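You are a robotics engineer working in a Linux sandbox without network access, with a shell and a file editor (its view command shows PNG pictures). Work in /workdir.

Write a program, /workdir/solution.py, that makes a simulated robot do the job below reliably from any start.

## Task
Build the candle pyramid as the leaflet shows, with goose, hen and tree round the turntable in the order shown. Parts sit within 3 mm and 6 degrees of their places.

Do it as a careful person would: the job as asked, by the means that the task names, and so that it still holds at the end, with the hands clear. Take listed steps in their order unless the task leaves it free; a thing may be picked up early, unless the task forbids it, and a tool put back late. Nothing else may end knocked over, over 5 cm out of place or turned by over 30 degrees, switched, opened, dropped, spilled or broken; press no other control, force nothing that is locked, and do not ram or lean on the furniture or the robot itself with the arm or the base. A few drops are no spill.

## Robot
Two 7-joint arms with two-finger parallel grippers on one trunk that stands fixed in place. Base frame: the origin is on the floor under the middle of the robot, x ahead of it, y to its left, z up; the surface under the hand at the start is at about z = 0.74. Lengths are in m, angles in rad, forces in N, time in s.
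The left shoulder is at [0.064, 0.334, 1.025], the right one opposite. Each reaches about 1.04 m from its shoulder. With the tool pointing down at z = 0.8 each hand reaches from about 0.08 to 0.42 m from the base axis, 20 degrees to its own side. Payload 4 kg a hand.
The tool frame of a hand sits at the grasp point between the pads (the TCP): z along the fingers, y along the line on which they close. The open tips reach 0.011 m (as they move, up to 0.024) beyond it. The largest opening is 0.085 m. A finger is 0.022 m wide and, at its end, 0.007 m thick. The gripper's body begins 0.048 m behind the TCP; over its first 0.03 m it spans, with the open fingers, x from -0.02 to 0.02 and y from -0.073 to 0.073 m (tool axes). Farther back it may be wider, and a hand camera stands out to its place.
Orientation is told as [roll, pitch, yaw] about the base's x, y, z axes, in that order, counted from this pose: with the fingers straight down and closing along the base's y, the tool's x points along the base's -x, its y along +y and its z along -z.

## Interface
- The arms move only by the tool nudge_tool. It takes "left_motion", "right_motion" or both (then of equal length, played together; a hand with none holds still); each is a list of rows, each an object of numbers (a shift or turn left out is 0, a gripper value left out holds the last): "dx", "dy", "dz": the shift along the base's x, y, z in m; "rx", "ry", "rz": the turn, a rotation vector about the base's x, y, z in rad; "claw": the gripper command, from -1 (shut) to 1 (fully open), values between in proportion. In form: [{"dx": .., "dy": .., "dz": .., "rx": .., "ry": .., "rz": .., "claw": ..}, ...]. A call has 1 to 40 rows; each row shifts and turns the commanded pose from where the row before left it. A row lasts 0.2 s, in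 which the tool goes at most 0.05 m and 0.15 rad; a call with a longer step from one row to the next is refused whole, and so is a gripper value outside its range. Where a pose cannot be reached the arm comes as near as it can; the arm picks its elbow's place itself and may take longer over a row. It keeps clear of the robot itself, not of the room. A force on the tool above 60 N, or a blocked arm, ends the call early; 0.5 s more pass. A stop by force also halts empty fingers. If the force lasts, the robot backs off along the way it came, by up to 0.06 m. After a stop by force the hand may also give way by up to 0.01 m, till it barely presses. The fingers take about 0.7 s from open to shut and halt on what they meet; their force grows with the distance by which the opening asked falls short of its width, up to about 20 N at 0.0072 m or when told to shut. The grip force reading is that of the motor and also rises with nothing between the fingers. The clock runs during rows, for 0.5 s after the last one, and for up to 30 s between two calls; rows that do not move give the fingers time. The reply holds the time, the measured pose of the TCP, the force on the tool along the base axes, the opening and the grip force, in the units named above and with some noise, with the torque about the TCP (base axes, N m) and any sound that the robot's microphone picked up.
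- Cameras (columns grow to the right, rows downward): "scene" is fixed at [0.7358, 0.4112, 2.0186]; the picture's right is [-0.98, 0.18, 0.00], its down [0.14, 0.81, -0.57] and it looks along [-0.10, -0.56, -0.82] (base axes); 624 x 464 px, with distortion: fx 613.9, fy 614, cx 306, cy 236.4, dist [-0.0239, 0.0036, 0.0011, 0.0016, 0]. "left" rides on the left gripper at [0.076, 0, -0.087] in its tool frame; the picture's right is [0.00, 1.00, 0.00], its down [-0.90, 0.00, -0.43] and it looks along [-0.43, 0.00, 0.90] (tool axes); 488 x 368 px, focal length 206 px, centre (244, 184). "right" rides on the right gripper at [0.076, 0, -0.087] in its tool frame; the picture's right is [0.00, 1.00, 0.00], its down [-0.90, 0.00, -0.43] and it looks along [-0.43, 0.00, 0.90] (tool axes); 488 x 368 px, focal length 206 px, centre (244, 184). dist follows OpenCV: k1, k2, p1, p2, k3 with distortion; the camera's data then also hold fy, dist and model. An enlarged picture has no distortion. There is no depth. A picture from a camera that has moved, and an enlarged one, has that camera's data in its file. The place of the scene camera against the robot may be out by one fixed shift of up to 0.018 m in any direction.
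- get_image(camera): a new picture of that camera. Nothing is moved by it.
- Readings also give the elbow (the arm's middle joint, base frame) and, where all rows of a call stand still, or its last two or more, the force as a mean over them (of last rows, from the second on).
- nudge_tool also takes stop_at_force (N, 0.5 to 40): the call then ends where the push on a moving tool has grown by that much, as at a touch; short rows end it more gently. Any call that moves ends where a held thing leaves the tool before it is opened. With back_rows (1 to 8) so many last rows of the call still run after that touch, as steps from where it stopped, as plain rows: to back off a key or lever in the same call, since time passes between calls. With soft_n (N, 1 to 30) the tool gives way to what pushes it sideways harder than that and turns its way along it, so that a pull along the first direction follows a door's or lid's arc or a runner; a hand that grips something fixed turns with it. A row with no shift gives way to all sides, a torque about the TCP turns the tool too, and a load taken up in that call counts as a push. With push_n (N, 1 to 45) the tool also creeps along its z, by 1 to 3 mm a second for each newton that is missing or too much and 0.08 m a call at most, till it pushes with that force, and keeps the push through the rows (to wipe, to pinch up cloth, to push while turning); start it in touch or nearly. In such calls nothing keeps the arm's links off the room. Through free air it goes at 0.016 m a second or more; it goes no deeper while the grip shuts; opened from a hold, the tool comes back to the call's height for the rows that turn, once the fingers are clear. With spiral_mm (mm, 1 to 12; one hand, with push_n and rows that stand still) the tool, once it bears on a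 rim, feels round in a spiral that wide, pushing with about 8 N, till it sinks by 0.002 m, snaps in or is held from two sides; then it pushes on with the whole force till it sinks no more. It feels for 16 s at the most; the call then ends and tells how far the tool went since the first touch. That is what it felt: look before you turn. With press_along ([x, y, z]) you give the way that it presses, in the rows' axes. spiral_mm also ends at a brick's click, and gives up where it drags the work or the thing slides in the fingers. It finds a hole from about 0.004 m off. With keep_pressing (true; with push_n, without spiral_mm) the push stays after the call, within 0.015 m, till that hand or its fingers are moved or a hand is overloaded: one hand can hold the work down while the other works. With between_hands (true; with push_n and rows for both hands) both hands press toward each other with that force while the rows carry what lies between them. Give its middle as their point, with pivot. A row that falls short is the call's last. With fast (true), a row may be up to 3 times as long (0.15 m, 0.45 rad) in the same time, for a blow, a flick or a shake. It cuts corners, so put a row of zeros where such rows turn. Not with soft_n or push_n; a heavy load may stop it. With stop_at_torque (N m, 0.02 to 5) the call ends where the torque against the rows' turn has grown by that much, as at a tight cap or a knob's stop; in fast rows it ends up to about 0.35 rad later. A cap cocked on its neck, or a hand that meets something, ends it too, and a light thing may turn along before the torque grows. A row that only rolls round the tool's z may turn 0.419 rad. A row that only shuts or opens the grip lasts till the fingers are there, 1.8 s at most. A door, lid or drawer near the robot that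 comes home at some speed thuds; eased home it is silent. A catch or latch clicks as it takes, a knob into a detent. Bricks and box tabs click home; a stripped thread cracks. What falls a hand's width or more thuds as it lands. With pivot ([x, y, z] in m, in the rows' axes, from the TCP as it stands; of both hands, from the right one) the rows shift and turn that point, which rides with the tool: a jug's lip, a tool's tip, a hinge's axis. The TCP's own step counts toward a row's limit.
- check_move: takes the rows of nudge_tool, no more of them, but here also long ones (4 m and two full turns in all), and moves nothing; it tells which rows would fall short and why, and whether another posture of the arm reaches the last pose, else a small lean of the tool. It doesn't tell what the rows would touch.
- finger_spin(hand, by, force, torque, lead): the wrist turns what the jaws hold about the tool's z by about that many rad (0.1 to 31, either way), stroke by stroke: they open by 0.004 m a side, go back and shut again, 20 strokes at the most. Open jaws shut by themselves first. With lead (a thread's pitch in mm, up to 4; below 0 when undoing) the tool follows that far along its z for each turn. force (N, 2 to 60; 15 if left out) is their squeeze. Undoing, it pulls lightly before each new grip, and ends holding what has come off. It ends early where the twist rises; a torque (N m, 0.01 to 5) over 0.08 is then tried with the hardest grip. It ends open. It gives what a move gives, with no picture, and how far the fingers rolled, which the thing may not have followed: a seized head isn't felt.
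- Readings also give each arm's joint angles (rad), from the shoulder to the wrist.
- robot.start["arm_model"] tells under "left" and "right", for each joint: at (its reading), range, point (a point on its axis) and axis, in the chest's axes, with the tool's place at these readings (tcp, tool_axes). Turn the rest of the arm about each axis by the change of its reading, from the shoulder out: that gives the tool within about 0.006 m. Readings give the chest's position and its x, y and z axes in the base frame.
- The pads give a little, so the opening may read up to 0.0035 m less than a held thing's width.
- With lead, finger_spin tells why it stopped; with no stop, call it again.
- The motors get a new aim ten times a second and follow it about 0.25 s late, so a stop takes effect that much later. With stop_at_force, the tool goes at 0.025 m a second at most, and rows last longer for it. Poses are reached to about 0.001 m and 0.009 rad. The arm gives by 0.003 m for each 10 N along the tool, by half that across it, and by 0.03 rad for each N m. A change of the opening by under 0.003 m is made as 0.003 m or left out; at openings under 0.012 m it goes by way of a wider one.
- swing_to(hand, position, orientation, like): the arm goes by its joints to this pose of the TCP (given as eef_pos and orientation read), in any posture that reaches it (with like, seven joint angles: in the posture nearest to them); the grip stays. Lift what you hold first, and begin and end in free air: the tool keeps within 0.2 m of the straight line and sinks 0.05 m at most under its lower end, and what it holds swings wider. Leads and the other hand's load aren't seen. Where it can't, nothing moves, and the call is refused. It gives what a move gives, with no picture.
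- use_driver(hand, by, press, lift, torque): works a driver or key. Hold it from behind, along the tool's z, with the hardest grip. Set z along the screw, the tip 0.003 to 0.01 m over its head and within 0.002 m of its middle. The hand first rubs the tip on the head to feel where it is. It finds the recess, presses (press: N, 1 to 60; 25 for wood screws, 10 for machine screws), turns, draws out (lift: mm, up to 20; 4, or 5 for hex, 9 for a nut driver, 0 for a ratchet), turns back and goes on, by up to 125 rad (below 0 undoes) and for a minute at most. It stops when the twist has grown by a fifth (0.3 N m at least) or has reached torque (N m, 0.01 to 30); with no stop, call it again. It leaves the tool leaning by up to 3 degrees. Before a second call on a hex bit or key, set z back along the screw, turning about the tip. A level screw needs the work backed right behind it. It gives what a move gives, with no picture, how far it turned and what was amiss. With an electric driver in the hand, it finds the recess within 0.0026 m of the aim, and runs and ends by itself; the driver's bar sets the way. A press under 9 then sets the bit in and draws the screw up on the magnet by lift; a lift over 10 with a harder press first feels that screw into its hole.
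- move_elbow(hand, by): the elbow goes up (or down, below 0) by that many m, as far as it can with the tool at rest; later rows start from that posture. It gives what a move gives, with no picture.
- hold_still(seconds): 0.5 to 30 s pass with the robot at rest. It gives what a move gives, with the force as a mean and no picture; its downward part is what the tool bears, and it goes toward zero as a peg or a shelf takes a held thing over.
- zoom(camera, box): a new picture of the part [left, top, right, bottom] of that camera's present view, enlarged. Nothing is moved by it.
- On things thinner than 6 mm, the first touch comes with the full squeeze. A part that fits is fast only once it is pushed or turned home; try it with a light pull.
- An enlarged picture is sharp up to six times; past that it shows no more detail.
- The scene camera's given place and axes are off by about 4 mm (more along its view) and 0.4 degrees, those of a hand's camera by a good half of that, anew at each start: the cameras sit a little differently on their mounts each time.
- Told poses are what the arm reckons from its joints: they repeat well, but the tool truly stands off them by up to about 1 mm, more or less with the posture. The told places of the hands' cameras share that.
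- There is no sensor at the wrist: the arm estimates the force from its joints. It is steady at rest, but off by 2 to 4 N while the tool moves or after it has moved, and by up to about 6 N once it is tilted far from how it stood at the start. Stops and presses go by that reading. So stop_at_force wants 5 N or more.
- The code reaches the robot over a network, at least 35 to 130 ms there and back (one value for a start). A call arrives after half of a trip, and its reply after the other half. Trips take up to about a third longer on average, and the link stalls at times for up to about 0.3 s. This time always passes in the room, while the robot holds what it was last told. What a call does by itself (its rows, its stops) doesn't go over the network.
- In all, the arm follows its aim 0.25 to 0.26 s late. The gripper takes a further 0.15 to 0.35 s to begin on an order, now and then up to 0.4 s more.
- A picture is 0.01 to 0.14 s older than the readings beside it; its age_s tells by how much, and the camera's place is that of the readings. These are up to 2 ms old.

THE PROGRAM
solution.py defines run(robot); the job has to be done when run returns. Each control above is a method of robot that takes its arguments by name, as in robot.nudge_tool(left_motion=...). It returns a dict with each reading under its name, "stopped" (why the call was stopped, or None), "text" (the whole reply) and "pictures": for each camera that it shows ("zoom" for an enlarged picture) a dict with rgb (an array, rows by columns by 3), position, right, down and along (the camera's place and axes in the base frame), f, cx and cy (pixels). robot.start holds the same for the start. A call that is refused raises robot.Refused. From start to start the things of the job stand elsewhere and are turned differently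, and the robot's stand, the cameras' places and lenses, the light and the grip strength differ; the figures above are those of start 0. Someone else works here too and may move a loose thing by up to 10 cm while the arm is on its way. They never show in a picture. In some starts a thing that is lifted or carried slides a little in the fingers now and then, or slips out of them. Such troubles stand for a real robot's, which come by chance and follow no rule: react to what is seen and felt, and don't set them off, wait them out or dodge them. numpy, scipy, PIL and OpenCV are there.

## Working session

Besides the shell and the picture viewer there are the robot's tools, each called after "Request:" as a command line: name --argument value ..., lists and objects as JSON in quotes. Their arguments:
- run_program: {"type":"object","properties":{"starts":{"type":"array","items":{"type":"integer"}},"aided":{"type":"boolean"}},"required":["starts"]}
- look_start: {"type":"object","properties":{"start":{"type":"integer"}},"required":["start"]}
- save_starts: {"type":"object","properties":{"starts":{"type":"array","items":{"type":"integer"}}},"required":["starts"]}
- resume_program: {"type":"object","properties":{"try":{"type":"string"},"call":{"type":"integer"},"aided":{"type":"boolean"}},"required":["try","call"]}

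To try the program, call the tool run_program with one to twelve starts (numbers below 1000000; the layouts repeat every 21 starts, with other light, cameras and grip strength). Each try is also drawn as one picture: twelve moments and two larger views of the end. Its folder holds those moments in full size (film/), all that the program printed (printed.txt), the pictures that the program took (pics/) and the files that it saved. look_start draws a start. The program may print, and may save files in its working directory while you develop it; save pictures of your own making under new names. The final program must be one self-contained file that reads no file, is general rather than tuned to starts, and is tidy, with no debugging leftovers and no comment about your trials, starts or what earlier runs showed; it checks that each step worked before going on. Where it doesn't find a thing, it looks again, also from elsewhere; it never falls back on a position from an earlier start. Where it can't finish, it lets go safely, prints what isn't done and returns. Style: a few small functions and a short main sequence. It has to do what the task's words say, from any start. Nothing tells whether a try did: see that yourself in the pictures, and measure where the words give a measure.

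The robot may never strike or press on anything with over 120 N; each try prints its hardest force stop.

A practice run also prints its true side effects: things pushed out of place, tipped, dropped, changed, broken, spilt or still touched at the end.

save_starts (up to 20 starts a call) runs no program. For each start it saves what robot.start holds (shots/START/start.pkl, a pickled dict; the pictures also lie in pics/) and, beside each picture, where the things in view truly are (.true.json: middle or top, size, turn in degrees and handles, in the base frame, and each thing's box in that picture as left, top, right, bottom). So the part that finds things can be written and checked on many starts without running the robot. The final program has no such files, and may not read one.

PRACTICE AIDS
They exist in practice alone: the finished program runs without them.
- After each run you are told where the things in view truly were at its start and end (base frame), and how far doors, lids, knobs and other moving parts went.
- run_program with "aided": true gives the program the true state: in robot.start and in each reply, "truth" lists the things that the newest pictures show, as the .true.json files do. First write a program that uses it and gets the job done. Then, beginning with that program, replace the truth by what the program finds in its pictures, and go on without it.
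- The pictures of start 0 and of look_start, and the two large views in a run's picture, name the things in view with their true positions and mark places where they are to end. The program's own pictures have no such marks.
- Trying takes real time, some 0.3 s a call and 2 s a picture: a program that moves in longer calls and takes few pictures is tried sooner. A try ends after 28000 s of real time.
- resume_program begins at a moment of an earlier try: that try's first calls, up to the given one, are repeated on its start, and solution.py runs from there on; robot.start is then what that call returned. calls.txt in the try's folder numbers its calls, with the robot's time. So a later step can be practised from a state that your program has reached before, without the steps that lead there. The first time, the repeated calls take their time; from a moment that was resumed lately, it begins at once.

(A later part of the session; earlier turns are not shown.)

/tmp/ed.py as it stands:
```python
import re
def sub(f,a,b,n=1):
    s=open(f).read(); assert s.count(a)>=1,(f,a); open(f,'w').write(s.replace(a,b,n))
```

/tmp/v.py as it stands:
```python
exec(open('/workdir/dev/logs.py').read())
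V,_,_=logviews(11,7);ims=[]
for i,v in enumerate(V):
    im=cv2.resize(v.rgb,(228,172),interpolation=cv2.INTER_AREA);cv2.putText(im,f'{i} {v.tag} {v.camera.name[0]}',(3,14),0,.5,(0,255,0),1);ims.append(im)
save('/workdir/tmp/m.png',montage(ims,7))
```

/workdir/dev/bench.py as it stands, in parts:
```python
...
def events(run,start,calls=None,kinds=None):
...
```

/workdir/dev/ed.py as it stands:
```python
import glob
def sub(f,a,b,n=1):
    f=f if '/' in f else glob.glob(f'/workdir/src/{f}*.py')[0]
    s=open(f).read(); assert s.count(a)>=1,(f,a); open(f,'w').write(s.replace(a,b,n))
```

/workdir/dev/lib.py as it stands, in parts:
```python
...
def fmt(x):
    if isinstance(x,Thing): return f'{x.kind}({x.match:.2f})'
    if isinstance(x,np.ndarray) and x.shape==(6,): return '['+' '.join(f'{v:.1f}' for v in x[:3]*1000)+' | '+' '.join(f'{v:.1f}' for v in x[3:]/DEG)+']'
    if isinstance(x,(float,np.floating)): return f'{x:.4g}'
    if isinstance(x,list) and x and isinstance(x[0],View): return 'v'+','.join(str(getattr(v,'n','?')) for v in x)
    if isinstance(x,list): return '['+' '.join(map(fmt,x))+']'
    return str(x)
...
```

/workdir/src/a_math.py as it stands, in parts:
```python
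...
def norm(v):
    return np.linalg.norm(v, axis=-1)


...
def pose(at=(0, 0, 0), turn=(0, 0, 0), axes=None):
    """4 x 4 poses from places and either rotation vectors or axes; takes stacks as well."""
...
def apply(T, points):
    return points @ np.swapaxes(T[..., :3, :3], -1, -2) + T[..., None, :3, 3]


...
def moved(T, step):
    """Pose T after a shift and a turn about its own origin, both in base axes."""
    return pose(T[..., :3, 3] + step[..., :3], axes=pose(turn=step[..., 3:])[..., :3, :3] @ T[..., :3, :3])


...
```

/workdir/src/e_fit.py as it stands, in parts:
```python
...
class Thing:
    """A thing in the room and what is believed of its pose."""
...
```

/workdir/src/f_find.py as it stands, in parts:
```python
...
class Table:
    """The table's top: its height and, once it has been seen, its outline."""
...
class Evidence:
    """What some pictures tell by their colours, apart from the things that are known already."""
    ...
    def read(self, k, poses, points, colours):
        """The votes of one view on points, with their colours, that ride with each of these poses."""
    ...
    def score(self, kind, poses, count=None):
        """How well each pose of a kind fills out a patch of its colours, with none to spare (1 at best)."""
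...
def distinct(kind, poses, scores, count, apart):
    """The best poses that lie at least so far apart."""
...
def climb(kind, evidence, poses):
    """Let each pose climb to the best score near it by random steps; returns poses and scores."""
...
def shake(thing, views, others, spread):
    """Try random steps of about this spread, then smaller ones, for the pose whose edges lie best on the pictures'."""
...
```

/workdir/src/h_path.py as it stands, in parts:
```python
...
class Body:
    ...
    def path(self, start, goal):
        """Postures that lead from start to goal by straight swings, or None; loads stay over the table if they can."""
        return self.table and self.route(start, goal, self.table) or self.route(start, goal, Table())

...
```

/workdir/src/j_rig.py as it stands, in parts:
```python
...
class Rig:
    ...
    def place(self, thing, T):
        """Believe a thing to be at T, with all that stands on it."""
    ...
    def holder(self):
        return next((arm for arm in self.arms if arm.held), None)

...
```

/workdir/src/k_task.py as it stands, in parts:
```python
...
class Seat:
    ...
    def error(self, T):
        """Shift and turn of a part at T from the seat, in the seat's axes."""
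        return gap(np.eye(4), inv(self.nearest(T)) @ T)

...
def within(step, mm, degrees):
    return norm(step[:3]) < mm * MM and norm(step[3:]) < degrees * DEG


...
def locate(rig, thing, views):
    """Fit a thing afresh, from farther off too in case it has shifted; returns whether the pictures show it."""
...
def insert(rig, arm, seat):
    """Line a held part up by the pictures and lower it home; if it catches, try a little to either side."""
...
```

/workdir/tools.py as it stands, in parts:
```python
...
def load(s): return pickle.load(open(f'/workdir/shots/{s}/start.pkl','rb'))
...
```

```bash
cd /workdir; cat dev/logs.py dev/lib2.py dev/v.py; python3 dev/n.py 16 11 | cut -c1-260
```

```text
exec(open('/workdir/dev/lib.py').read())
def rundir(n,start=None):
    g=sorted(glob.glob('/workdir/runs/*' if n is None else f'/workdir/runs/{int(n):03d}_start{"*" if start is None else start}'));return g[-1]
def readlog(n,start=None): return pickle.load(open(rundir(n,start)+'/log.pkl','rb'))
def logviews(n,start=None):
    st,log=readlog(n,start);arms=[Arm(st,s) for s in('left','right')];cams={a.side:a.camera for a in arms};cams['scene']=Camera('scene',.012,.5*DEG);V=[]
    for i,(name,k,r,tag,dt) in enumerate(log):
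        if 'left_eef_pos' in r:
            for a in arms: a.read(r)
        if name=='zoom' and 'pictures' in r:
            v=View(r['pictures']['zoom'],cams[k['camera']],body_of(arms),np.ptp(k['box'])<min(r['pictures']['zoom']['rgb'].shape[1],488)-1 or any(k['box'][:2]));v.tag=tag;v.call=i+1;v.truth=r.get('truth');v.tools={a.side:(a.T,a.q,a.opening) for a in arms};V.append(v)
    return V,arms,st
def draw(view,things,scale=1,others=(),label=None):
    im=cv2.resize(view.rgb,None,fx=scale,fy=scale,interpolation=cv2.INTER_CUBIC if scale>1 else cv2.INTER_AREA)
    for t in things:
        e=contour(t,view,list(things)+list(others),500)
        if not len(e): continue
        px,n,_=edge_normals(view,apply(t.T,e[:,:3]),e[:,3:]@t.T[:3,:3].T)
        off,st=find_edges(view,px,n,4)
        ok=((abs(off)<1)&(st>0)).any(1)
        for p,o in zip(px,ok): cv2.circle(im,tuple(np.round(((p+.5)*scale-.5)*16).astype(int)),11,(0,255,255) if o else (0,0,255),-1,cv2.LINE_AA,4)
    if label is not None: cv2.putText(im,str(label),(3,14),0,.5,(0,255,0),1)
    return im
def mk(shape,T):
    SHAPES['x']=shape;return Thing('x',T)
def rig_at(n,start,call,V=None):
    """a DevRig with the beliefs of the last note up to this call"""
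    st,log=readlog(n,start);N=pickle.load(open(rundir(n,start)+'/notes.pkl','rb'))
    note=[m for m in N if int(m['line'].split()[0])<=call][-1];rig=DevRig(Fake(st));rig.out=sys.stdout
    restore(rig,note)
    r=[r for _,_,r,_,_ in log[:call] if 'left_eef_pos' in r][-1]
    for a in rig.arms: a.read(r);rig.robot.arms[a.side].read(r)
    for v in V or (): v.camera={c.name:c for c in [a.camera for a in rig.arms]+[rig.scene]}[v.camera.name]
    return rig
exec(open('/workdir/dev/lib.py').read())
def world(s):
    if s==2: return world2()
    return [Thing(*t) for t in pickle.load(open(f'/workdir/tmp/world{s}.pkl','rb'))]
def fake_rig(s):
    rig=DevRig(Fake(load(s)));rig.things=world(s);rig.headroom=0
    try: rig.table.sides=pickle.load(open(f'/workdir/tmp/sides{s}.pkl','rb'))
    except FileNotFoundError: pass
    return rig
"""overlay of believed things on the views of a note: python3 dev/v.py run start call[,call] kinds [word]"""
exec(open('/workdir/dev/logs.py').read())
run,start=sys.argv[1:3];V,arms,st=logviews(run,start);N=pickle.load(open(rundir(run,start)+'/notes.pkl','rb'));ims=[]
for call in sys.argv[3].split(','):
    n=[n for n in N if n['line'].split()[0]==call and n['views'] and (len(sys.argv)<6 or sys.argv[5] in n['line'])][-1];print(n['line'])
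    last=[m for m in N if m['line'].split()[0]==call][-1]
    W=[Thing(k,T) for k,T in last['things']]
    for i in n['views'][:int(os.environ.get('N',3)) if (os:=__import__('os')) else 3]:
        v=V[i];v.camera.fix=last['fix'][v.camera.name]
        im=draw(v,[t for t in W if t.kind in sys.argv[4].split(',')],488/v.size[0],W,f'{call} {v.camera.name}')
        ims.append(cv2.resize(im,(488,368)))
while len(ims)%3: ims.append(ims[0]*0)
cv2.imwrite('/workdir/tmp/v.png',np.vstack([np.hstack(ims[i:i+3]) for i in range(0,len(ims),3)])[...,::-1])
20 t=27 c=9 base base(0.80) v4,6,8,10 [ 0.6529 -0.4398  0.7384]
 r r
78 t=99 c=34 found rack(0.56) 0.2832
78 t=99 c=46 calib base(0.77) stand(0.76) rack(0.69) [1.9 -0.8 -0.8 | 0.0 -0.4 0.2] [-0.9 -0.3 -4.6 | 0.0 -0.1 -0.1] [8.4 -1.8 0.3 | 0.1 -0.1 -
78 t=99 c=122 found vane(0.32) 0.09007
78 t=99 c=132 found vane(0.49) 0.04399
89 t=147 c=146 found vane(0.39) 0.08887
89 t=147 c=155 found vane(0.46) 0.07111
 r
104 t=194 c=169 found vane(0.38) 0.09183
104 t=194 c=179 found vane(0.49) 0.049
116 t=235 c=194 surveyed []
116 t=235 c=204 yoke: Pa101.7 r 8 grip
127 t=304 c=262 trouble no way was found for the right arm
139 t=343 c=265 review v67,68,69,70,71,72,73,74,75 []
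144 t=356 c=271 turntable: Pr0.3 8 grip Pr0.1 r 7(!5) [1.1 0.3 30.3 | -0.2 0.1 0.0] Pr0.0 7 7 down 7 7 [-0.4 -0.1 0.1 | -0.0 -0.1 -0.0]
177 t=412 c=288 goose: Pr1.6 r 8 grip Pr0.3 7 7 down 6 6 [-0.5 0.0 0.3 | -0.1 -0.1 1.3]
209 t=461 c=298 hen: Pr1.5 r 8 grip Pr0.5 LOW0.32(!1)
226 t=504 c=301 trouble the hen is not seen where it should be
 r r r r
244 t=524 c=303 review v106,107,108,109,110,111,112,113,114 []
244 t=524 c=303 hen: Pr0.7 r r r r r LOW0.40(!2) LOW0.45(!18) LOW0.44(!1) 5 down 5(!14) LOW0.41(!1) LOW0.44(!2) LOW0.44(!1) down 5 5(!3) [1.1 0.4 2.5 | -0.9 4.4 -15.5] Pr2.4 5 spun-14 5 grip
292 t=580 c=313 hen: Pr0.4 6(!6) [5.0 -0.3 26.8 | 0.4 -4.8 15.0] Pr10.1x r r 8(!10) Pr0.8 r r 7 7 downSTOP 7
321 t=626 c=321 trouble the turntable is not seen where it should be
 r r r
338 t=647 c=323 review v145,146,147,148,149,150,151,152,153 []
343 t=657 c=324 hen: Pr4.0 8 grip Pr5.4@11 grip Pr5.1 8 grip Pr0.6 r r 6 6 5 6 downSTOP 6
408 t=758 c=347 trouble the turntable is not seen where it should be
422 t=777 c=349 doubted goose(0.58) (np.float64(0.4881889763779528), np.float64(0.41732283464566927)) goose(0.45) [0.8 -0.0 -0.2 | -0.2 1.1 1.1]
422 t=777 c=349 review v175,176,177,178,179,180,181,182,183 [goose]
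 r
430 t=793 c=353 found goose(0.23) 0.008918
430 t=793 c=357 found goose(0.44) 0.04889
438 t=810 c=360 found goose(0.23) -0.006016
438 t=810 c=363 found goose(0.25) -0.0294
441 t=817 c=366 found goose(0.23) 0.04932
441 t=817 c=369 found goose(0.18) 0.1163
449 t=838 c=378 goose: Pr1.2 7(!3) Pr1.1 r 7 spun8 7 [0.2 0.3 0.2 | 0.3 0.2 2.3]
460 t=850 c=384 hen: Pr6.5 LOW0.40(!22)
464 t=862 c=385 trouble no way was found to bring a hen to its place
476 t=868 c=386 doubted hen(0.40) (np.float64(0.532258064516129), np.float64(0.4032258064516129)) hen(0.40) [0.6 -0.9 0.9 | -0.9 -0.6 -1.9]
476 t=868 c=386 review v203,204,205,206,207,208,209,210,211,212 [hen]
489 t=891 c=392 found hen(0.73) 0.3272
489 t=891 c=394 hen: Pr7.9x r 7 grip Pr5.3x r 7 grip Pl0.7 7 7 6 down 6 7 [-1.6 0.1 -0.1 | -0.3 0.7 -1.4]
533 t=962 c=403 tree: Pr0.3 9 grip Pr0.2 r r 7 8 9 down 7 9 [0.1 -1.1 -0.0 | -0.1 -0.1 -0.0]
570 t=1002 c=411 column: Pr0.2 7 grip Pr0.0 6 6 down 6 6 [0.2 0.2 -0.3 | -0.3 -0.2 -0.0] Pr0.1 7 grip Pr0.1 r r r r 7(!3) 7 down 7 6 [1.4 0.3 -1.4 | 0.1 -0.3 0.0] Pr0.3 r 7 grip
649 t=1103 c=425 column: Pr0.2 r r r 6 6 down 6 7 [0.0 -0.0 -0.5 | -0.1 0.1 0.0]
673 t=1133 c=431 yoke: Pr2.6 8(!9) Pr2.7 9 grip Pr0.3 r r 7 6 down 7 7 [0.5 0.3 0.0 | -0.0 0.1 0.1]
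710 t=1190 c=439 candle: Pr0.1 8 grip Pr0.1 r 7 7 down 7 8 [0.4 0.5 -0.2 | 0.2 0.2 -0.0] Pl0.2 8 grip Pl0.0 9 9 down 8 8 [0.0 0.5 0.1 | 0.1 -0.1 -0.0] Pr0.5 8 grip Pr0.3 r 8 8 down 9 8 [-0.3 -0.5 -0.2 | -0.0 0.1 0.0]
802 t=1310 c=455 hub: Pr0.3 9 grip Pr0.1 8 9 down 9 9 [0.1 0.3 -0.4 | 0.0 0.1 -0.0]
829 t=1348 c=463 vane: Pr0.3 8 grip Pr0.1 8 7 8 7 8 8 down 8 8 8 8 [0.6 -0.1 1.0 | -0.4 3.5 -0.3] Pr0.6 9 grip Pr0.4 9 8 9 8 down 9 8 9 7 [0.4 -0.3 0.9 | -0.1 3.4 0.4] Pr0.7 9 grip
898 t=1430 c=475 vane: Pr0.5 8 8 8 8 down 7 8 8 8 [-0.2 0.1 0.7 | -0.5 3.3 0.3] Pr5.9x 9 grip Pr4.8x r r r r 8 grip Pl0.4 r 8 8 8 8 down 8 8 7 7 [0.6 -0.0 1.2 | -0.8 2.7 -1.8]
973 t=1532 c=494 vane: Pr6.7x@55 grip Pr5.6x r 8 grip Pr4.3x r r r r r r r r r 7 grip Pl0.3 r r 8 7 8 7 downSTOP 8 7 7 7 8 7 downSTOP 8 7 7 7 7 6 8 7 downSTOP 8 7 8 7 7 7 7 7 downSTOP 7 7
1086 t=1677 c=517 trouble the vane would not go in
```

```bash
cd /workdir; export OPENBLAS_NUM_THREADS=1; python3 dev/n.py 16 11 205 330 | cut -c1-150 | grep -v refused | head -70
```

```text
209 locate goose(0.58) v99,100,101 2.5 [-0.1 0.5 0.7 | -0.2 -0.1 0.8]
209 measure goose(0.60) turntable(0.63) v99,100,101 [-0.2 -0.3 0.2 | 0.2 -0.1 -0.5]
209 plan hen 1.527 right [42] [0.0168] 0
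216 locate hen(0.79) v102,103 1 [0.1 -0.5 -0.8 | 0.2 -0.5 -1.4]
219 closed None 0.0165 0.0168 [-1.1  0.4 -0.1]
220 plan hen 0.5474 right [153] [0.0168] 0
226 locate hen(0.32) v104,105 4 [0.6 -0.7 -0.8 | -2.1 -2.8 0.6]
226 trouble the hen is not seen where it should be
244 review v106,107,108,109,110,111,112,113,114 []
244 plan hen 0.6804 right [153] [0.0168] 0
257 locate hen(0.40) v115,116 4 [-0.8 0.5 -2.2 | 0.2 1.8 -1.3]
257 measure hen(0.41) turntable(0.57) v115,116 [-0.1 -1.0 0.8 | 0.1 0.0 -0.3]
260 locate hen(0.45) v117,118 2.5 [3.8 -3.1 -17.5 | 12.3 -10.1 5.3]
260 measure hen(0.34) turntable(0.57) v117,118 [-0.1 -1.3 0.6 | -0.0 0.0 0.1]
260 aim [-3.5 -3.3 -10.2 | -14.1 -9.1 5.8]
262 locate hen(0.44) v119 2.5 [0.1 0.4 -0.7 | 0.9 -0.6 0.3]
262 measure hen(0.43) turntable(0.59) v119 [-0.4 -0.9 -0.4 | 0.0 0.1 -0.5]
262 aim [0.2 -0.5 7.2 | -1.3 -0.7 0.9]
264 locate hen(0.46) v120 2.5 [-0.0 -0.2 -0.3 | -0.1 -0.1 0.2]
264 measure hen(0.43) turntable(0.60) v120 [-0.2 -0.9 -0.4 | 0.0 0.1 -0.1]
264 aim [-0.1 0.2 6.4 | -0.3 0.1 0.6]
265 down False [0.5 -0.7 -1.6 | -0.3 -0.0 0.1] [-0.1  1.5  1.1]
266 locate hen(0.48) v121 2.5 [1.1 6.8 11.8 | 0.5 -2.0 5.6]
266 measure hen(0.47) turntable(0.63) v121 [-0.3 -0.9 -0.2 | -0.1 0.1 -0.6]
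269 locate hen(0.41) v122,123 4 [0.7 0.4 -0.9 | 1.0 0.2 -0.1]
269 measure hen(0.42) turntable(0.56) v122,123 [0.1 -0.9 1.1 | -0.0 0.1 0.9]
269 aim [-0.0 -0.5 4.6 | -0.2 -1.4 -1.3]
272 locate hen(0.44) v124,125 2.5 [0.7 0.5 1.6 | -1.7 0.3 -0.0]
272 measure hen(0.41) turntable(0.64) v124,125 [-0.1 -1.5 0.5 | -0.0 -0.0 0.5]
272 aim [0.4 -1.2 8.5 | 0.8 1.1 -1.1]
274 locate hen(0.44) v126 2.5 [-0.4 -0.2 0.9 | -0.6 -1.2 0.3]
274 measure hen(0.48) turntable(0.62) v126 [-0.7 -1.2 -0.5 | 0.2 0.1 -0.5]
274 aim [0.0 -0.3 9.5 | -1.1 1.6 0.8]
275 down False [0.4 0.6 -1.5 | 0.1 -0.2 0.2] [ 0.2  0.1 -1. ]
276 locate hen(0.49) v127 2.5 [0.8 0.3 0.8 | 1.0 -1.0 0.7]
276 measure hen(0.47) turntable(0.78) v127 [-1.1 -1.7 -0.7 | 0.1 0.1 0.4]
282 locate hen(0.53) v128,129,130 2.5 [-0.8 1.0 2.9 | -4.1 -1.6 -15.4]
282 measure hen(0.56) turntable(0.60) v128,129,130 [0.3 0.1 1.0 | 0.1 0.0 0.1]
282 plan hen 2.436 right [42] [0.0168] 0
286 locate hen(0.52) v131 2.5 [-0.7 -0.5 -0.7 | 0.3 -0.6 -0.8]
288 spun turntable(0.68) -13.5 1.178
288 locate hen(0.53) v132,133 2.5 [0.1 0.0 -0.0 | 0.2 0.4 -2.3]
288 measure hen(0.52) turntable(0.40) v132,133 [-0.4 -0.8 -0.0 | 0.1 0.2 1.7]
291 closed None 0.0165 0.0168 [0.3 1.5 0.7]
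292 plan hen 0.4388 right [153] [0.0168] 0
295 locate hen(0.61) v134,135 2.5 [0.1 6.0 1.2 | 4.7 0.1 16.5]
295 measure hen(0.61) turntable(0.44) v134,135 [0.1 -0.7 0.3 | 0.2 -0.1 1.6]
295 plan hen 10.12 right [153 14 42] [0.0168 0.022  0.0168] 0
305 locate hen(0.82) v136,137,138 1 [7.6 4.7 -4.1 | -10.4 24.2 -7.1]
305 plan hen 0.7854 right [153] [0.0168] 0
314 locate hen(0.71) v139,140 1 [0.8 0.6 1.2 | 0.4 -0.2 -0.2]
314 measure hen(0.73) turntable(0.51) v139,140 [-0.0 -0.5 0.2 | 0.1 0.0 3.4]
317 locate hen(0.67) v141,142 1 [-0.1 0.6 0.7 | 0.3 0.1 0.5]
317 measure hen(0.69) turntable(0.49) v141,142 [-0.2 -0.2 0.1 | -0.1 -0.0 0.4]
317 aim [-0.2 -0.3 7.3 | 0.2 -0.3 -0.0]
318 down True [-0.5 -1.3 3.8 | -0.3 0.5 -0.0] [0.3 0.3 2.7]
320 locate hen(0.71) v143,144 1 [-0.3 -0.2 0.3 | 0.3 -0.3 -0.0]
320 measure hen(0.72) turntable(0.25) v143,144 [0.3 0.2 -0.3 | -0.0 0.1 -2.0]
321 trouble the turntable is not seen where it should be
```

```bash
cd /workdir; export OPENBLAS_NUM_THREADS=1; N=2 python3 dev/v.py 16 11 226,257,295 hen,turntable,goose
```

```text
226 t=504 c=301 locate hen(0.32) v104,105 4 [0.6 -0.7 -0.8 | -2.1 -2.8 0.6]
257 t=543 c=306 measure hen(0.41) turntable(0.57) v115,116 [-0.1 -1.0 0.8 | 0.1 0.0 -0.3]
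295 t=582 c=315 measure hen(0.61) turntable(0.44) v134,135 [0.1 -0.7 0.3 | 0.2 -0.1 1.6]
```

View /workdir/tmp/v.png

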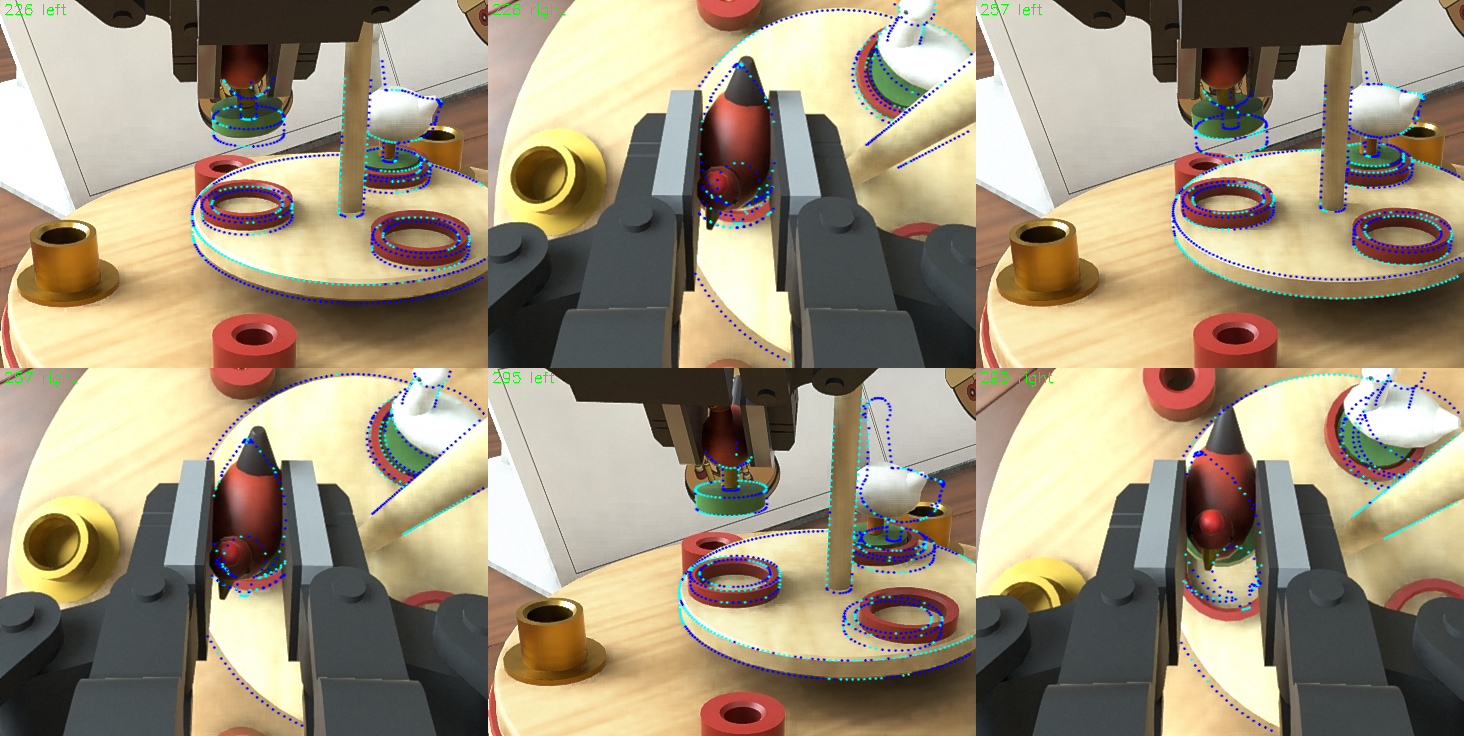

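```bash
cd /workdir; export OPENBLAS_NUM_THREADS=1; cat > dev/b4.py <<'EOF'
"""hen events of 16/11 against the truth"""
exec(open('/workdir/dev/bench.py').read())
if len(sys.argv)>3: exec(open(sys.argv[3]).read())
for run,start in eval(sys.argv[1]):
  for rig,thing,seat,views,call,old in events(run,start,None,sys.argv[2].split(',')):
    tr=[t for v in views for t in v.truth or () if KIND.get(t['name'])==thing.kind]
    if not tr: continue
    t0=time.time();T0=thing.T;ok=locate(rig,thing,views)
    c=lambda T:(apply(T,(thing.shape.middle*[0,0,1])[None])[0]-tr[0]['centre'])*1000
    y=lambda T:(np.arctan2(T[1,0],T[0,0])/DEG-tr[0]['yaw']+180)%360-180
    print(call,thing.kind,len(views),'%.2f'%thing.match,'was',c(T0).round(0),'%.0f'%y(T0),'now',c(thing.T).round(0),'%.0f'%y(thing.T),'%.1fs'%(time.time()-t0),flush=True)
EOF
timeout 500 python3 dev/b4.py "[(16,11)]" hen,goose
```

```text
196 goose 3 0.70 was [ 1.  0. -3.] 1 now [ 3. -1.  0.] 5 0.8s
200 goose 3 0.66 was [ 3. -1.  0.] 1 now [ 2. -1. -1.] 1 0.5s
203 goose 2 0.58 was [ 3. -2. -1.] -1 now [ 3. -1. -0.] -1 0.5s
209 goose 3 0.70 was [ 3. -2. -1.] 0 now [ 2. -1. -0.] 1 0.5s
257 hen 2 0.71 was [ 0. -1. -3.] 13 now [1. 0. 1.] -4 0.3s
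260 hen 2 0.67 was [-0. -1. -5.] 11 now [ 1. -0.  1.] -5 0.3s
262 hen 1 0.44 was [ -4. -12. -21.] 16 now [ -5. -12. -22.] 17 0.2s
264 hen 1 0.46 was [ -5. -13. -21.] 17 now [ -5. -13. -22.] 17 0.3s
266 hen 1 0.41 was [ -5. -13. -23.] 17 now [ -5. -13. -23.] 17 0.2s
269 hen 2 0.43 was [ -6.  -6. -10.] 22 now [ -5.  -6. -11.] 22 0.4s
272 hen 2 0.45 was [ -5.  -6. -11.] 21 now [ -5.  -9. -16.] 24 0.4s
274 hen 1 0.54 was [ -4.  -5. -11.] 20 now [ -5.  -6. -13.] 25 0.2s
276 hen 1 0.48 was [-5. -5. -9.] 20 now [-5. -5. -8.] 21 0.2s
282 hen 3 0.50 was [ 1. -0. -1.] 24 now [1. 1. 1.] 22 0.5s
288 hen 2 0.61 was [1. 4. 3.] 9 now [0. 4. 3.] 6 0.5s
295 hen 2 0.68 was [-1.  4.  2.] 7 now [-0.  3.  1.] 5 0.3s
314 hen 2 0.79 was [ 0.  0. -1.] 0 now [1. 0. 0.] -1 0.3s
317 hen 2 0.71 was [ 0.  1. -1.] -0 now [0. 1. 0.] 0 0.3s
391 hen 3 0.69 was [-0. -1. -2.] 0 now [ 0.  1. -0.] -0 0.4s
395 hen 3 0.69 was [0. 1. 0.] 1 now [0. 1. 0.] 1 0.5s
399 hen 3 0.65 was [ 0.  1. -0.] 0 now [ 0.  1. -0.] -0 0.7s
403 hen 3 0.62 was [ 1.  1. -0.] -2 now [-0.  2.  0.] -0 0.7s
460 goose 2 0.69 was [ 2. -1. -2.] 1 now [ 1. -1. -1.] 2 0.3s
519 hen 2 0.78 was [-0. -0.  2.] 0 now [ 0.  0. -1.] 1 0.3s
522 hen 2 0.77 was [ 1.  1. -1.] -0 now [ 1.  1. -2.] -0 0.3s
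525 hen 2 0.60 was [ 0.  1. -2.] 0 now [ 0.  1. -2.] -0 0.5s
527 hen 1 0.57 was [-1.  1. -2.] 0 now [-0.  1. -1.] 0 0.2s
533 hen 3 0.69 was [-1.  2. -0.] 2 now [-0.  1. -0.] 0 0.4s
```

```bash
cd /workdir; export OPENBLAS_NUM_THREADS=1; cat > dev/b5.py <<'EOF'
"""perturb the belief of held parts; how often does locate recover?  b5.py runs kinds [patch]"""
exec(open('/workdir/dev/bench.py').read())
old_locate=locate
if len(sys.argv)>3: exec(open(sys.argv[3]).read())
R={};rng=np.random.default_rng(1)
for run,start in eval(sys.argv[1]):
  for rig,thing,seat,views,call,old in events(run,start,None,sys.argv[2].split(',') if sys.argv[2]!='all' else None):
    if not rig.holder() or len(views)<2 or (run,start)==(16,11) and 260<call<300: continue
    old_locate(rig,thing,views);ref=thing.T.copy();m0=thing.match
    if m0<.58 or thing.kind in('vane','column','candle') and rng.random()<.6: continue
    tool=rig.holder().T
    for k in range(2):
        d=rng.uniform(-1,1,6)*np.r_[8*MM,1*MM,8*MM,5*DEG,18*DEG,8*DEG]
        if thing.kind in FIGURES: d[3:]=rng.uniform(-1,1,3)*18*DEG
        rig.place(thing,tool@pose(d[:3],d[3:])@inv(tool)@ref);t0=time.time();ok=locate(rig,thing,views)
        e=seat.error(thing.T)-seat.error(ref);good=ok and within(e,1.5,4)
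        R.setdefault(thing.kind,[]).append((good,not ok,time.time()-t0))
        if not good and ok: print(' ',run,start,call,thing.kind,len(views),'%.2f>%.2f'%(m0,thing.match),fmt(e))
        rig.place(thing,ref)
for k,v in R.items(): v=np.array(v,float);print(k,len(v),'good %.2f lost %.2f wrong %.2f t %.1f'%(v[:,0].mean(),v[:,1].mean(),1-v[:,0].mean()-v[:,1].mean(),v[:,2].mean()))
EOF
timeout 550 python3 dev/b5.py "[(16,11),(16,44),(16,16)]" all | tail -50
```

```text
  16 44 131 goose 2 0.68>0.55 [0.8 1.2 -0.3 | 6.3 -2.2 -9.7]
  16 44 131 goose 2 0.68>0.37 [-0.4 -1.8 -1.5 | 3.0 5.2 -13.7]
  16 44 134 goose 2 0.64>0.48 [-2.3 -1.8 -2.6 | -10.3 4.4 13.2]
  16 44 134 goose 2 0.64>0.38 [5.7 -1.9 -19.3 | 0.6 -9.0 27.1]
  16 44 137 goose 2 0.64>0.43 [-7.9 -12.6 -12.0 | 1.9 26.7 14.1]
  16 44 137 goose 2 0.64>0.44 [8.1 -4.7 -9.9 | 24.8 -13.8 -6.9]
  16 44 161 hen 3 0.70>0.60 [-2.5 0.5 0.8 | 1.0 0.3 -18.2]
  16 44 161 hen 3 0.70>0.61 [-0.2 -0.4 -0.3 | 0.9 0.6 12.1]
  16 44 165 hen 3 0.72>0.46 [7.6 -4.1 -9.4 | -30.1 -32.1 37.9]
  16 44 165 hen 3 0.72>0.44 [6.5 -0.2 -0.6 | -0.7 -15.3 3.5]
  16 44 169 hen 3 0.62>0.50 [9.1 -4.2 -13.6 | -29.6 -25.7 -4.4]
  16 44 195 tree 3 0.84>0.48 [-21.0 -3.3 7.0 | -5.7 35.6 0.0]
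  16 44 252 column 3 0.71>0.49 [-1.3 -3.0 0.3 | -7.2 3.3 0.0]
  16 44 252 column 3 0.71>0.51 [-0.5 -2.7 -0.1 | -5.5 1.6 -0.0]
  16 44 381 candle 3 0.89>0.44 [16.3 -8.8 5.8 | -8.0 -15.6 -0.0]
  16 44 413 candle 3 0.90>0.62 [-3.7 -5.9 1.0 | -4.8 2.9 -0.0]
  16 44 421 candle 3 0.89>0.74 [-5.7 -4.3 0.4 | -3.4 4.7 0.0]
  16 44 421 candle 3 0.89>0.72 [-5.4 -7.0 0.3 | -5.5 4.1 0.0]
  16 44 623 vane 2 0.82>0.46 [6.3 -5.3 -22.6 | 0.8 -10.1 2.6]
  16 44 623 vane 2 0.82>0.51 [9.2 -3.7 -20.0 | 5.2 -0.5 -0.5]
  16 44 677 vane 3 0.77>0.37 [-5.2 33.9 15.6 | -6.8 6.1 -14.8]
  16 44 732 vane 3 0.85>0.56 [-1.0 -6.3 3.6 | -1.5 2.1 3.7]
  16 16 123 goose 2 0.62>0.48 [-8.0 -6.1 -14.8 | -20.3 7.7 -21.4]
  16 16 123 goose 2 0.62>0.56 [0.9 0.9 2.0 | -1.3 -10.4 -6.4]
  16 16 126 goose 2 0.61>0.52 [2.4 1.3 1.5 | 0.2 -9.6 4.7]
  16 16 126 goose 2 0.61>0.42 [5.3 -7.7 -1.7 | -17.5 -14.8 33.0]
  16 16 129 goose 2 0.59>0.41 [-2.1 7.4 -6.7 | 7.4 -5.8 25.9]
  16 16 129 goose 2 0.59>0.46 [1.2 -10.0 -1.2 | -21.1 -10.8 5.9]
  16 16 153 hen 2 0.72>0.49 [3.4 8.3 4.9 | 12.9 -4.3 -7.6]
  16 16 153 hen 2 0.72>0.68 [-0.6 1.4 0.0 | 4.3 1.7 -1.5]
  16 16 156 hen 2 0.67>0.47 [4.4 -1.9 6.8 | -7.1 -9.7 5.7]
  16 16 156 hen 2 0.67>0.60 [-1.8 0.9 1.6 | 0.1 2.7 -0.5]
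  16 16 192 tree 3 0.88>0.68 [0.1 0.0 -2.9 | 2.4 2.1 -0.0]
  16 16 341 candle 3 0.84>0.45 [15.2 -15.8 5.4 | -16.3 -14.2 0.0]
  16 16 345 candle 3 0.86>0.50 [-5.9 12.4 0.6 | 10.1 4.5 -0.0]
  16 16 374 candle 3 0.85>0.56 [-0.2 -0.7 0.9 | -7.0 1.5 -0.0]
  16 16 378 candle 3 0.89>0.61 [0.4 0.7 -0.6 | 4.0 -3.1 0.0]
  16 16 378 candle 3 0.89>0.71 [1.3 0.9 -4.4 | 0.3 -3.5 0.0]
  16 16 468 vane 3 0.74>0.42 [8.6 3.0 22.8 | 8.5 -4.6 2.0]
  16 16 468 vane 3 0.74>0.48 [-6.7 -0.3 -0.6 | 3.0 1.2 -0.2]
  16 16 657 vane 3 0.80>0.50 [-1.7 -13.1 -9.1 | -1.4 -10.2 15.5]
turntable 20 good 1.00 lost 0.00 wrong 0.00 t 0.4
goose 18 good 0.00 lost 0.00 wrong 1.00 t 0.4
hen 34 good 0.12 lost 0.00 wrong 0.88 t 0.4
tree 22 good 0.82 lost 0.00 wrong 0.18 t 0.4
column 20 good 0.60 lost 0.20 wrong 0.20 t 0.5
yoke 18 good 0.94 lost 0.06 wrong 0.00 t 0.5
candle 34 good 0.68 lost 0.00 wrong 0.32 t 0.3
hub 18 good 0.94 lost 0.00 wrong 0.06 t 0.3
vane 46 good 0.74 lost 0.00 wrong 0.26 t 0.3
```

```bash
cd /workdir; export OPENBLAS_NUM_THREADS=1; cat > tmp/p1.py <<'EOF'
def locate(rig, thing, views):
    others, best = [t for t in rig.things if t is not thing], None
    evidence=Evidence(views,[],Table())
    middle=pose(thing.shape.skin[:,:3].mean(0))
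    def starts():
        yield thing.T,0
        yield thing.T,1
        poses=moved(thing.T@middle,CHANCE.normal(size=(3000,6))*2.5*LOOSE)@inv(middle)
        poses,scores=climb(thing.kind,evidence,distinct(thing.kind,poses,evidence.score(thing.kind,poses),8,2*MM))
        for T in distinct(thing.kind,poses,scores,4,1*MM): yield T,1
        yield thing.T,2.5
        yield thing.T,4
        yield best.T,2.5
        yield best.T,1.5
    for T,size in starts():
        trial = Thing(thing.kind, T)
        if size:
            shake(trial, views, others, size * LOOSE)
        fit([trial], views, [LOOSE], others)
        trial.score = trial.match + 0.3*evidence.score(thing.kind,trial.T[None])[0] - 0.03 * bool(size) - 3*norm(apply(trial.T,thing.shape.hull)-apply(thing.T,thing.shape.hull)).mean()*(not thing.kind in('tree','candle','column','hub','turntable'))
        best = trial if not best or trial.score > best.score else best
        if best.match > 0.8:
            break
    thing.match = best.match
    if best.match > DOUBT:
        rig.place(thing, best.T)
    return best.match > DOUBT
EOF
cat > tmp/p2.py <<'EOF'
def locate(rig, thing, views):
    others, best = [t for t in rig.things if t is not thing], None
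    for k,size in enumerate((0,1,2.5,4,2.5,2.5,1.5,1.5)):
        trial = Thing(thing.kind, thing.T if k<5 else best.T)
        if size:
            shake(trial, views, others, size * LOOSE)
        fit([trial], views, [LOOSE], others)
        trial.score = trial.match - 0.03 * bool(size) - 3*norm(gap(trial.T,thing.T)[:3])
        best = trial if not best or trial.score > best.score else best
        if best.match > 0.8:
            break
    thing.match = best.match
    if best.match > DOUBT:
        rig.place(thing, best.T)
    return best.match > DOUBT
EOF
(timeout 550 python3 dev/b5.py "[(16,11),(16,44),(16,16)]" goose,hen,tree,column,candle,vane tmp/p1.py > tmp/o1.txt &  timeout 550 python3 dev/b5.py "[(16,11),(16,44),(16,16)]" goose,hen,tree,column,candle,vane tmp/p2.py > tmp/o2.txt; wait); tail -n 22 tmp/o1.txt; tail -n 6 tmp/o2.txt
```

```text
  16 16 129 goose 2 0.59>0.56 [-0.5 0.1 -1.6 | -0.2 0.6 -1.5]
  16 16 153 hen 2 0.72>0.65 [0.3 -2.4 -0.1 | -5.5 0.2 -3.5]
  16 16 153 hen 2 0.72>0.48 [7.5 2.9 9.7 | 12.0 -16.5 -7.3]
  16 16 156 hen 2 0.67>0.63 [-1.6 0.3 0.8 | -0.3 2.2 0.9]
  16 16 184 tree 3 0.89>0.90 [1.5 -1.1 -0.0 | 0.1 -1.5 -0.0]
  16 16 212 column 3 0.75>0.75 [1.6 1.4 -0.4 | 0.1 -0.4 -0.0]
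  16 16 212 column 3 0.75>0.76 [1.9 1.0 -0.4 | 0.1 -0.4 -0.0]
  16 16 246 column 3 0.77>0.78 [1.4 0.9 -0.0 | -0.2 -0.2 0.0]
  16 16 246 column 3 0.77>0.78 [1.5 0.9 -0.1 | -0.2 -0.3 0.0]
  16 16 250 column 3 0.77>0.77 [1.4 0.6 -0.0 | -0.3 -0.2 -0.0]
  16 16 337 candle 3 0.86>0.86 [1.7 0.9 -0.0 | -0.0 -0.0 -0.0]
  16 16 337 candle 3 0.86>0.87 [1.7 1.0 -0.0 | -0.0 -0.0 -0.0]
  16 16 345 candle 3 0.88>0.86 [-1.1 -1.7 -0.1 | -0.5 1.4 0.0]
  16 16 345 candle 3 0.88>0.88 [-1.3 -1.1 0.0 | -0.1 1.3 0.0]
  16 16 411 candle 3 0.83>0.70 [0.5 0.2 1.7 | 0.3 -1.6 0.0]
  16 16 468 vane 3 0.74>0.55 [5.6 -0.5 8.7 | -3.2 5.1 1.0]
goose 18 good 0.44 lost 0.06 wrong 0.50 t 1.9
hen 32 good 0.38 lost 0.00 wrong 0.62 t 1.7
tree 22 good 0.95 lost 0.00 wrong 0.05 t 0.6
column 26 good 0.69 lost 0.00 wrong 0.31 t 2.4
candle 26 good 0.62 lost 0.00 wrong 0.38 t 0.8
vane 48 good 0.90 lost 0.00 wrong 0.10 t 1.2
goose 18 good 0.22 lost 0.00 wrong 0.78 t 1.3
hen 32 good 0.38 lost 0.00 wrong 0.62 t 1.2
tree 22 good 1.00 lost 0.00 wrong 0.00 t 0.4
column 26 good 0.73 lost 0.08 wrong 0.19 t 1.7
candle 26 good 0.73 lost 0.00 wrong 0.27 t 0.6
vane 48 good 0.90 lost 0.00 wrong 0.10 t 0.8
```

```bash
cd /workdir; export OPENBLAS_NUM_THREADS=1; ls runs | tail -12; cat > dev/b6.py <<'EOF'
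"""in-hand changes between notes"""
exec(open('/workdir/dev/logs.py').read())
for d in sorted(glob.glob('/workdir/runs/*'))[-int(sys.argv[1]):]:
    try: N=pickle.load(open(d+'/notes.pkl','rb'))
    except Exception: continue
    out=[]
    for a,b in zip(N,N[1:]):
        for ha,hb in zip(a.get('hands',()),b.get('hands',())):
            if ha[0] and ha[0]==hb[0]:
                g=gap(ha[1],hb[1]);k=a['things'][ha[0]][0]
                if FITS.get(k,(0,0))[1]==24: z=ha[1][:3,2];g[3:]=np.cross(z,hb[1][:3,2])
                c=apply(hb[1]@inv(ha[1]),np.zeros((1,3)))[0]
                if norm(g[:3])>3*MM or norm(g[3:])>4*DEG: out.append(f"   {b['line'].split()[0]} {k} {fmt(g)} {b['line'].split()[4]}")
    print(d[-14:]);print('\n'.join(out))
EOF
python3 dev/b6.py 9
```

```text
013_start6
013_start8
013_start9
014_start2
014_start3
014_start4
015_start22
015_start26
015_start44
016_start11
016_start16
016_start44
uns/014_start2
   103 turntable [-4.5 -0.2 3.6 | 0.1 -1.7 0.1] turntable(0.68)
   320 goose [-0.2 0.9 2.0 | 4.3 -0.0 -5.6] goose(0.65)
uns/014_start3

uns/014_start4

ns/015_start22

ns/015_start26

ns/015_start44
   97 turntable [-4.0 0.0 6.0 | -0.1 -0.7 -0.0] turntable(0.68)
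ns/016_start11
   162 turntable [5.2 0.6 0.4 | -0.1 -0.1 0.2] turntable(0.72)
   260 hen [-9.9 -1.9 15.2 | 12.4 -9.6 6.0] hen(0.34)
   266 hen [6.2 0.5 -12.2 | 5.8 0.9 -1.4] hen(0.47)
   295 hen [-3.4 -0.4 -5.0 | 11.7 -4.6 -11.6] hen(0.61)
   305 hen [2.7 1.6 9.3 | -23.7 1.6 13.3] hen
   622 column [-0.2 0.9 -3.0 | -0.1 -0.4 0.1] column(0.73)
ns/016_start16
   345 candle [2.7 -1.2 -2.2 | 0.4 -0.2 0.7] candle(0.84)
   569 vane [0.6 -0.5 -0.8 | 2.0 3.3 -2.5] vane(0.86)
   640 vane [12.6 -20.5 -3.1 | 1.4 0.0 -0.7] vane(0.54)
   644 vane [-11.1 21.2 4.4 | -1.0 -0.4 -0.6] vane(0.68)
ns/016_start44
   373 candle [0.0 0.1 4.1 | 0.1 1.7 0.0] candle(0.81)
   535 vane [0.1 0.3 -0.3 | -0.2 -4.1 0.1] vane(0.86)
```

```bash
cd /workdir; export OPENBLAS_NUM_THREADS=1; python3 - <<'EOF'
import sys;sys.path.insert(0,'dev')
from ed import sub
sub('dev/b5.py','np.r_[8*MM,1*MM,8*MM,5*DEG,18*DEG,8*DEG]','np.r_[7*MM,1*MM,7*MM,3*DEG,12*DEG,5*DEG]')
sub('dev/b5.py','*18*DEG\n','*13*DEG\n')
sub('dev/b5.py','good=ok and within(e,1.5,4)','good=ok and (within(e,1.5,4) or within(e,3,6) and thing.match>m0-.05)')
sub('dev/b5.py','for k in range(2)','for k in range(3 if thing.kind in FIGURES[:2] else 1)')
EOF
cat > tmp/p1.py <<'EOF'
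def locate(rig, thing, views):
    others, best = [t for t in rig.things if t is not thing], None
    evidence=Evidence(views,[],Table())
    middle=pose(thing.shape.skin[:,:3].mean(0))
    def starts():
        yield thing.T,0
        yield thing.T,1
        poses=moved(thing.T@middle,CHANCE.normal(size=(3000,6))*2*LOOSE)@inv(middle)
        poses,scores=climb(thing.kind,evidence,distinct(thing.kind,poses,evidence.score(thing.kind,poses),8,2*MM))
        for T in distinct(thing.kind,poses,scores,3,1*MM): yield T,1
        yield thing.T,2
        yield thing.T,3
        yield best.T,2
        yield best.T,1
        yield best.T,0
    for T,size in starts():
        trial = Thing(thing.kind, T)
        if size:
            shake(trial, views, others, size * LOOSE)
        fit([trial], views, [LOOSE], others)
        trial.score = trial.match + 0.3*evidence.score(thing.kind,trial.T[None])[0] - 6*norm(gap(trial.T@middle,thing.T@middle)[:3])
        best = trial if not best or trial.score > best.score else best
        if best.match > 0.8:
            break
    thing.match = best.match
    if best.match > DOUBT:
        rig.place(thing, best.T)
    return best.match > DOUBT
EOF
cat > tmp/p2.py <<'EOF'
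def locate(rig, thing, views):
    others, best = [t for t in rig.things if t is not thing], None
    middle=pose(thing.shape.skin[:,:3].mean(0))
    for k,size in enumerate((0,1,2,3,2,2,2,1.5,1,0)):
        trial = Thing(thing.kind, thing.T if k<6 else best.T)
        if size:
            shake(trial, views, others, size * LOOSE)
        fit([trial], views, [LOOSE], others)
        trial.score = trial.match - 6*norm(gap(trial.T@middle,thing.T@middle)[:3])
        best = trial if not best or trial.score > best.score else best
        if best.match > 0.8:
            break
    thing.match = best.match
    if best.match > DOUBT:
        rig.place(thing, best.T)
    return best.match > DOUBT
EOF
(timeout 570 python3 dev/b5.py "[(16,11),(16,44),(16,16)]" goose,hen,tree,column,candle,vane tmp/p1.py > tmp/o1.txt &  timeout 570 python3 dev/b5.py "[(16,11),(16,44),(16,16)]" goose,hen,tree,column,candle,vane tmp/p2.py > tmp/o2.txt; wait); tail -n 28 tmp/o1.txt; tail -n 6 tmp/o2.txt
```

```text
  16 11 525 hen 2 0.60>0.50 [0.9 1.4 -0.8 | 7.8 -6.4 -9.0]
  16 11 586 column 3 0.70>0.52 [1.0 -1.7 0.3 | 2.7 1.8 0.0]
  16 11 622 column 3 0.74>0.74 [0.4 -4.3 0.9 | 0.2 0.4 -0.0]
  16 11 728 candle 3 0.76>0.79 [0.7 -3.2 0.1 | -0.3 -1.0 -0.0]
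  16 44 128 goose 3 0.73>0.70 [-0.1 -0.3 0.2 | 0.9 0.1 8.3]
  16 44 131 goose 2 0.68>0.56 [0.7 -3.0 0.9 | -1.9 -1.4 -18.7]
  16 44 131 goose 2 0.68>0.52 [-0.6 -7.5 3.6 | -8.2 1.6 6.2]
  16 44 134 goose 2 0.64>0.48 [-0.4 4.2 -1.0 | 13.6 0.3 -7.7]
  16 44 137 goose 2 0.64>0.55 [-1.3 -1.4 -3.4 | -3.7 0.9 -4.3]
  16 44 421 candle 3 0.89>0.81 [-0.0 -4.0 0.2 | -3.3 -0.0 -0.0]
  16 44 626 vane 2 0.83>0.65 [-0.2 -0.1 0.1 | 2.3 5.5 -0.8]
  16 16 123 goose 2 0.62>0.50 [6.0 0.0 -3.6 | -0.8 -24.1 -9.0]
  16 16 123 goose 2 0.62>0.60 [0.5 0.3 2.6 | -2.0 -11.3 -11.4]
  16 16 126 goose 2 0.61>0.49 [1.7 1.3 -3.2 | 8.1 -7.6 -14.2]
  16 16 126 goose 2 0.61>0.54 [-0.4 0.5 -4.3 | -0.8 -0.3 -4.9]
  16 16 126 goose 2 0.61>0.53 [2.4 2.8 -3.1 | 12.1 -8.6 -10.8]
  16 16 129 goose 2 0.59>0.44 [5.8 -0.3 -1.8 | -3.6 -5.8 9.0]
  16 16 129 goose 2 0.59>0.50 [4.4 -0.6 1.9 | -4.6 -20.1 -6.9]
  16 16 153 hen 2 0.72>0.47 [1.1 -18.8 10.1 | -56.8 -4.1 -7.5]
  16 16 156 hen 2 0.67>0.59 [13.3 15.7 21.6 | 33.0 -30.6 16.2]
  16 16 156 hen 2 0.67>0.60 [-2.4 0.9 0.8 | 2.4 4.1 3.8]
  16 16 468 vane 3 0.74>0.54 [5.5 0.8 2.4 | -1.3 0.3 -0.4]
goose 27 good 0.41 lost 0.00 wrong 0.59 t 1.8
hen 51 good 0.53 lost 0.00 wrong 0.47 t 1.7
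tree 11 good 1.00 lost 0.00 wrong 0.00 t 0.7
column 12 good 0.83 lost 0.00 wrong 0.17 t 2.5
candle 12 good 0.83 lost 0.00 wrong 0.17 t 1.0
vane 25 good 0.92 lost 0.00 wrong 0.08 t 0.9
goose 27 good 0.44 lost 0.00 wrong 0.56 t 1.5
hen 51 good 0.59 lost 0.00 wrong 0.41 t 1.6
tree 11 good 1.00 lost 0.00 wrong 0.00 t 0.5
column 12 good 0.83 lost 0.00 wrong 0.17 t 2.4
candle 12 good 0.92 lost 0.00 wrong 0.08 t 0.6
vane 25 good 1.00 lost 0.00 wrong 0.00 t 0.9
```

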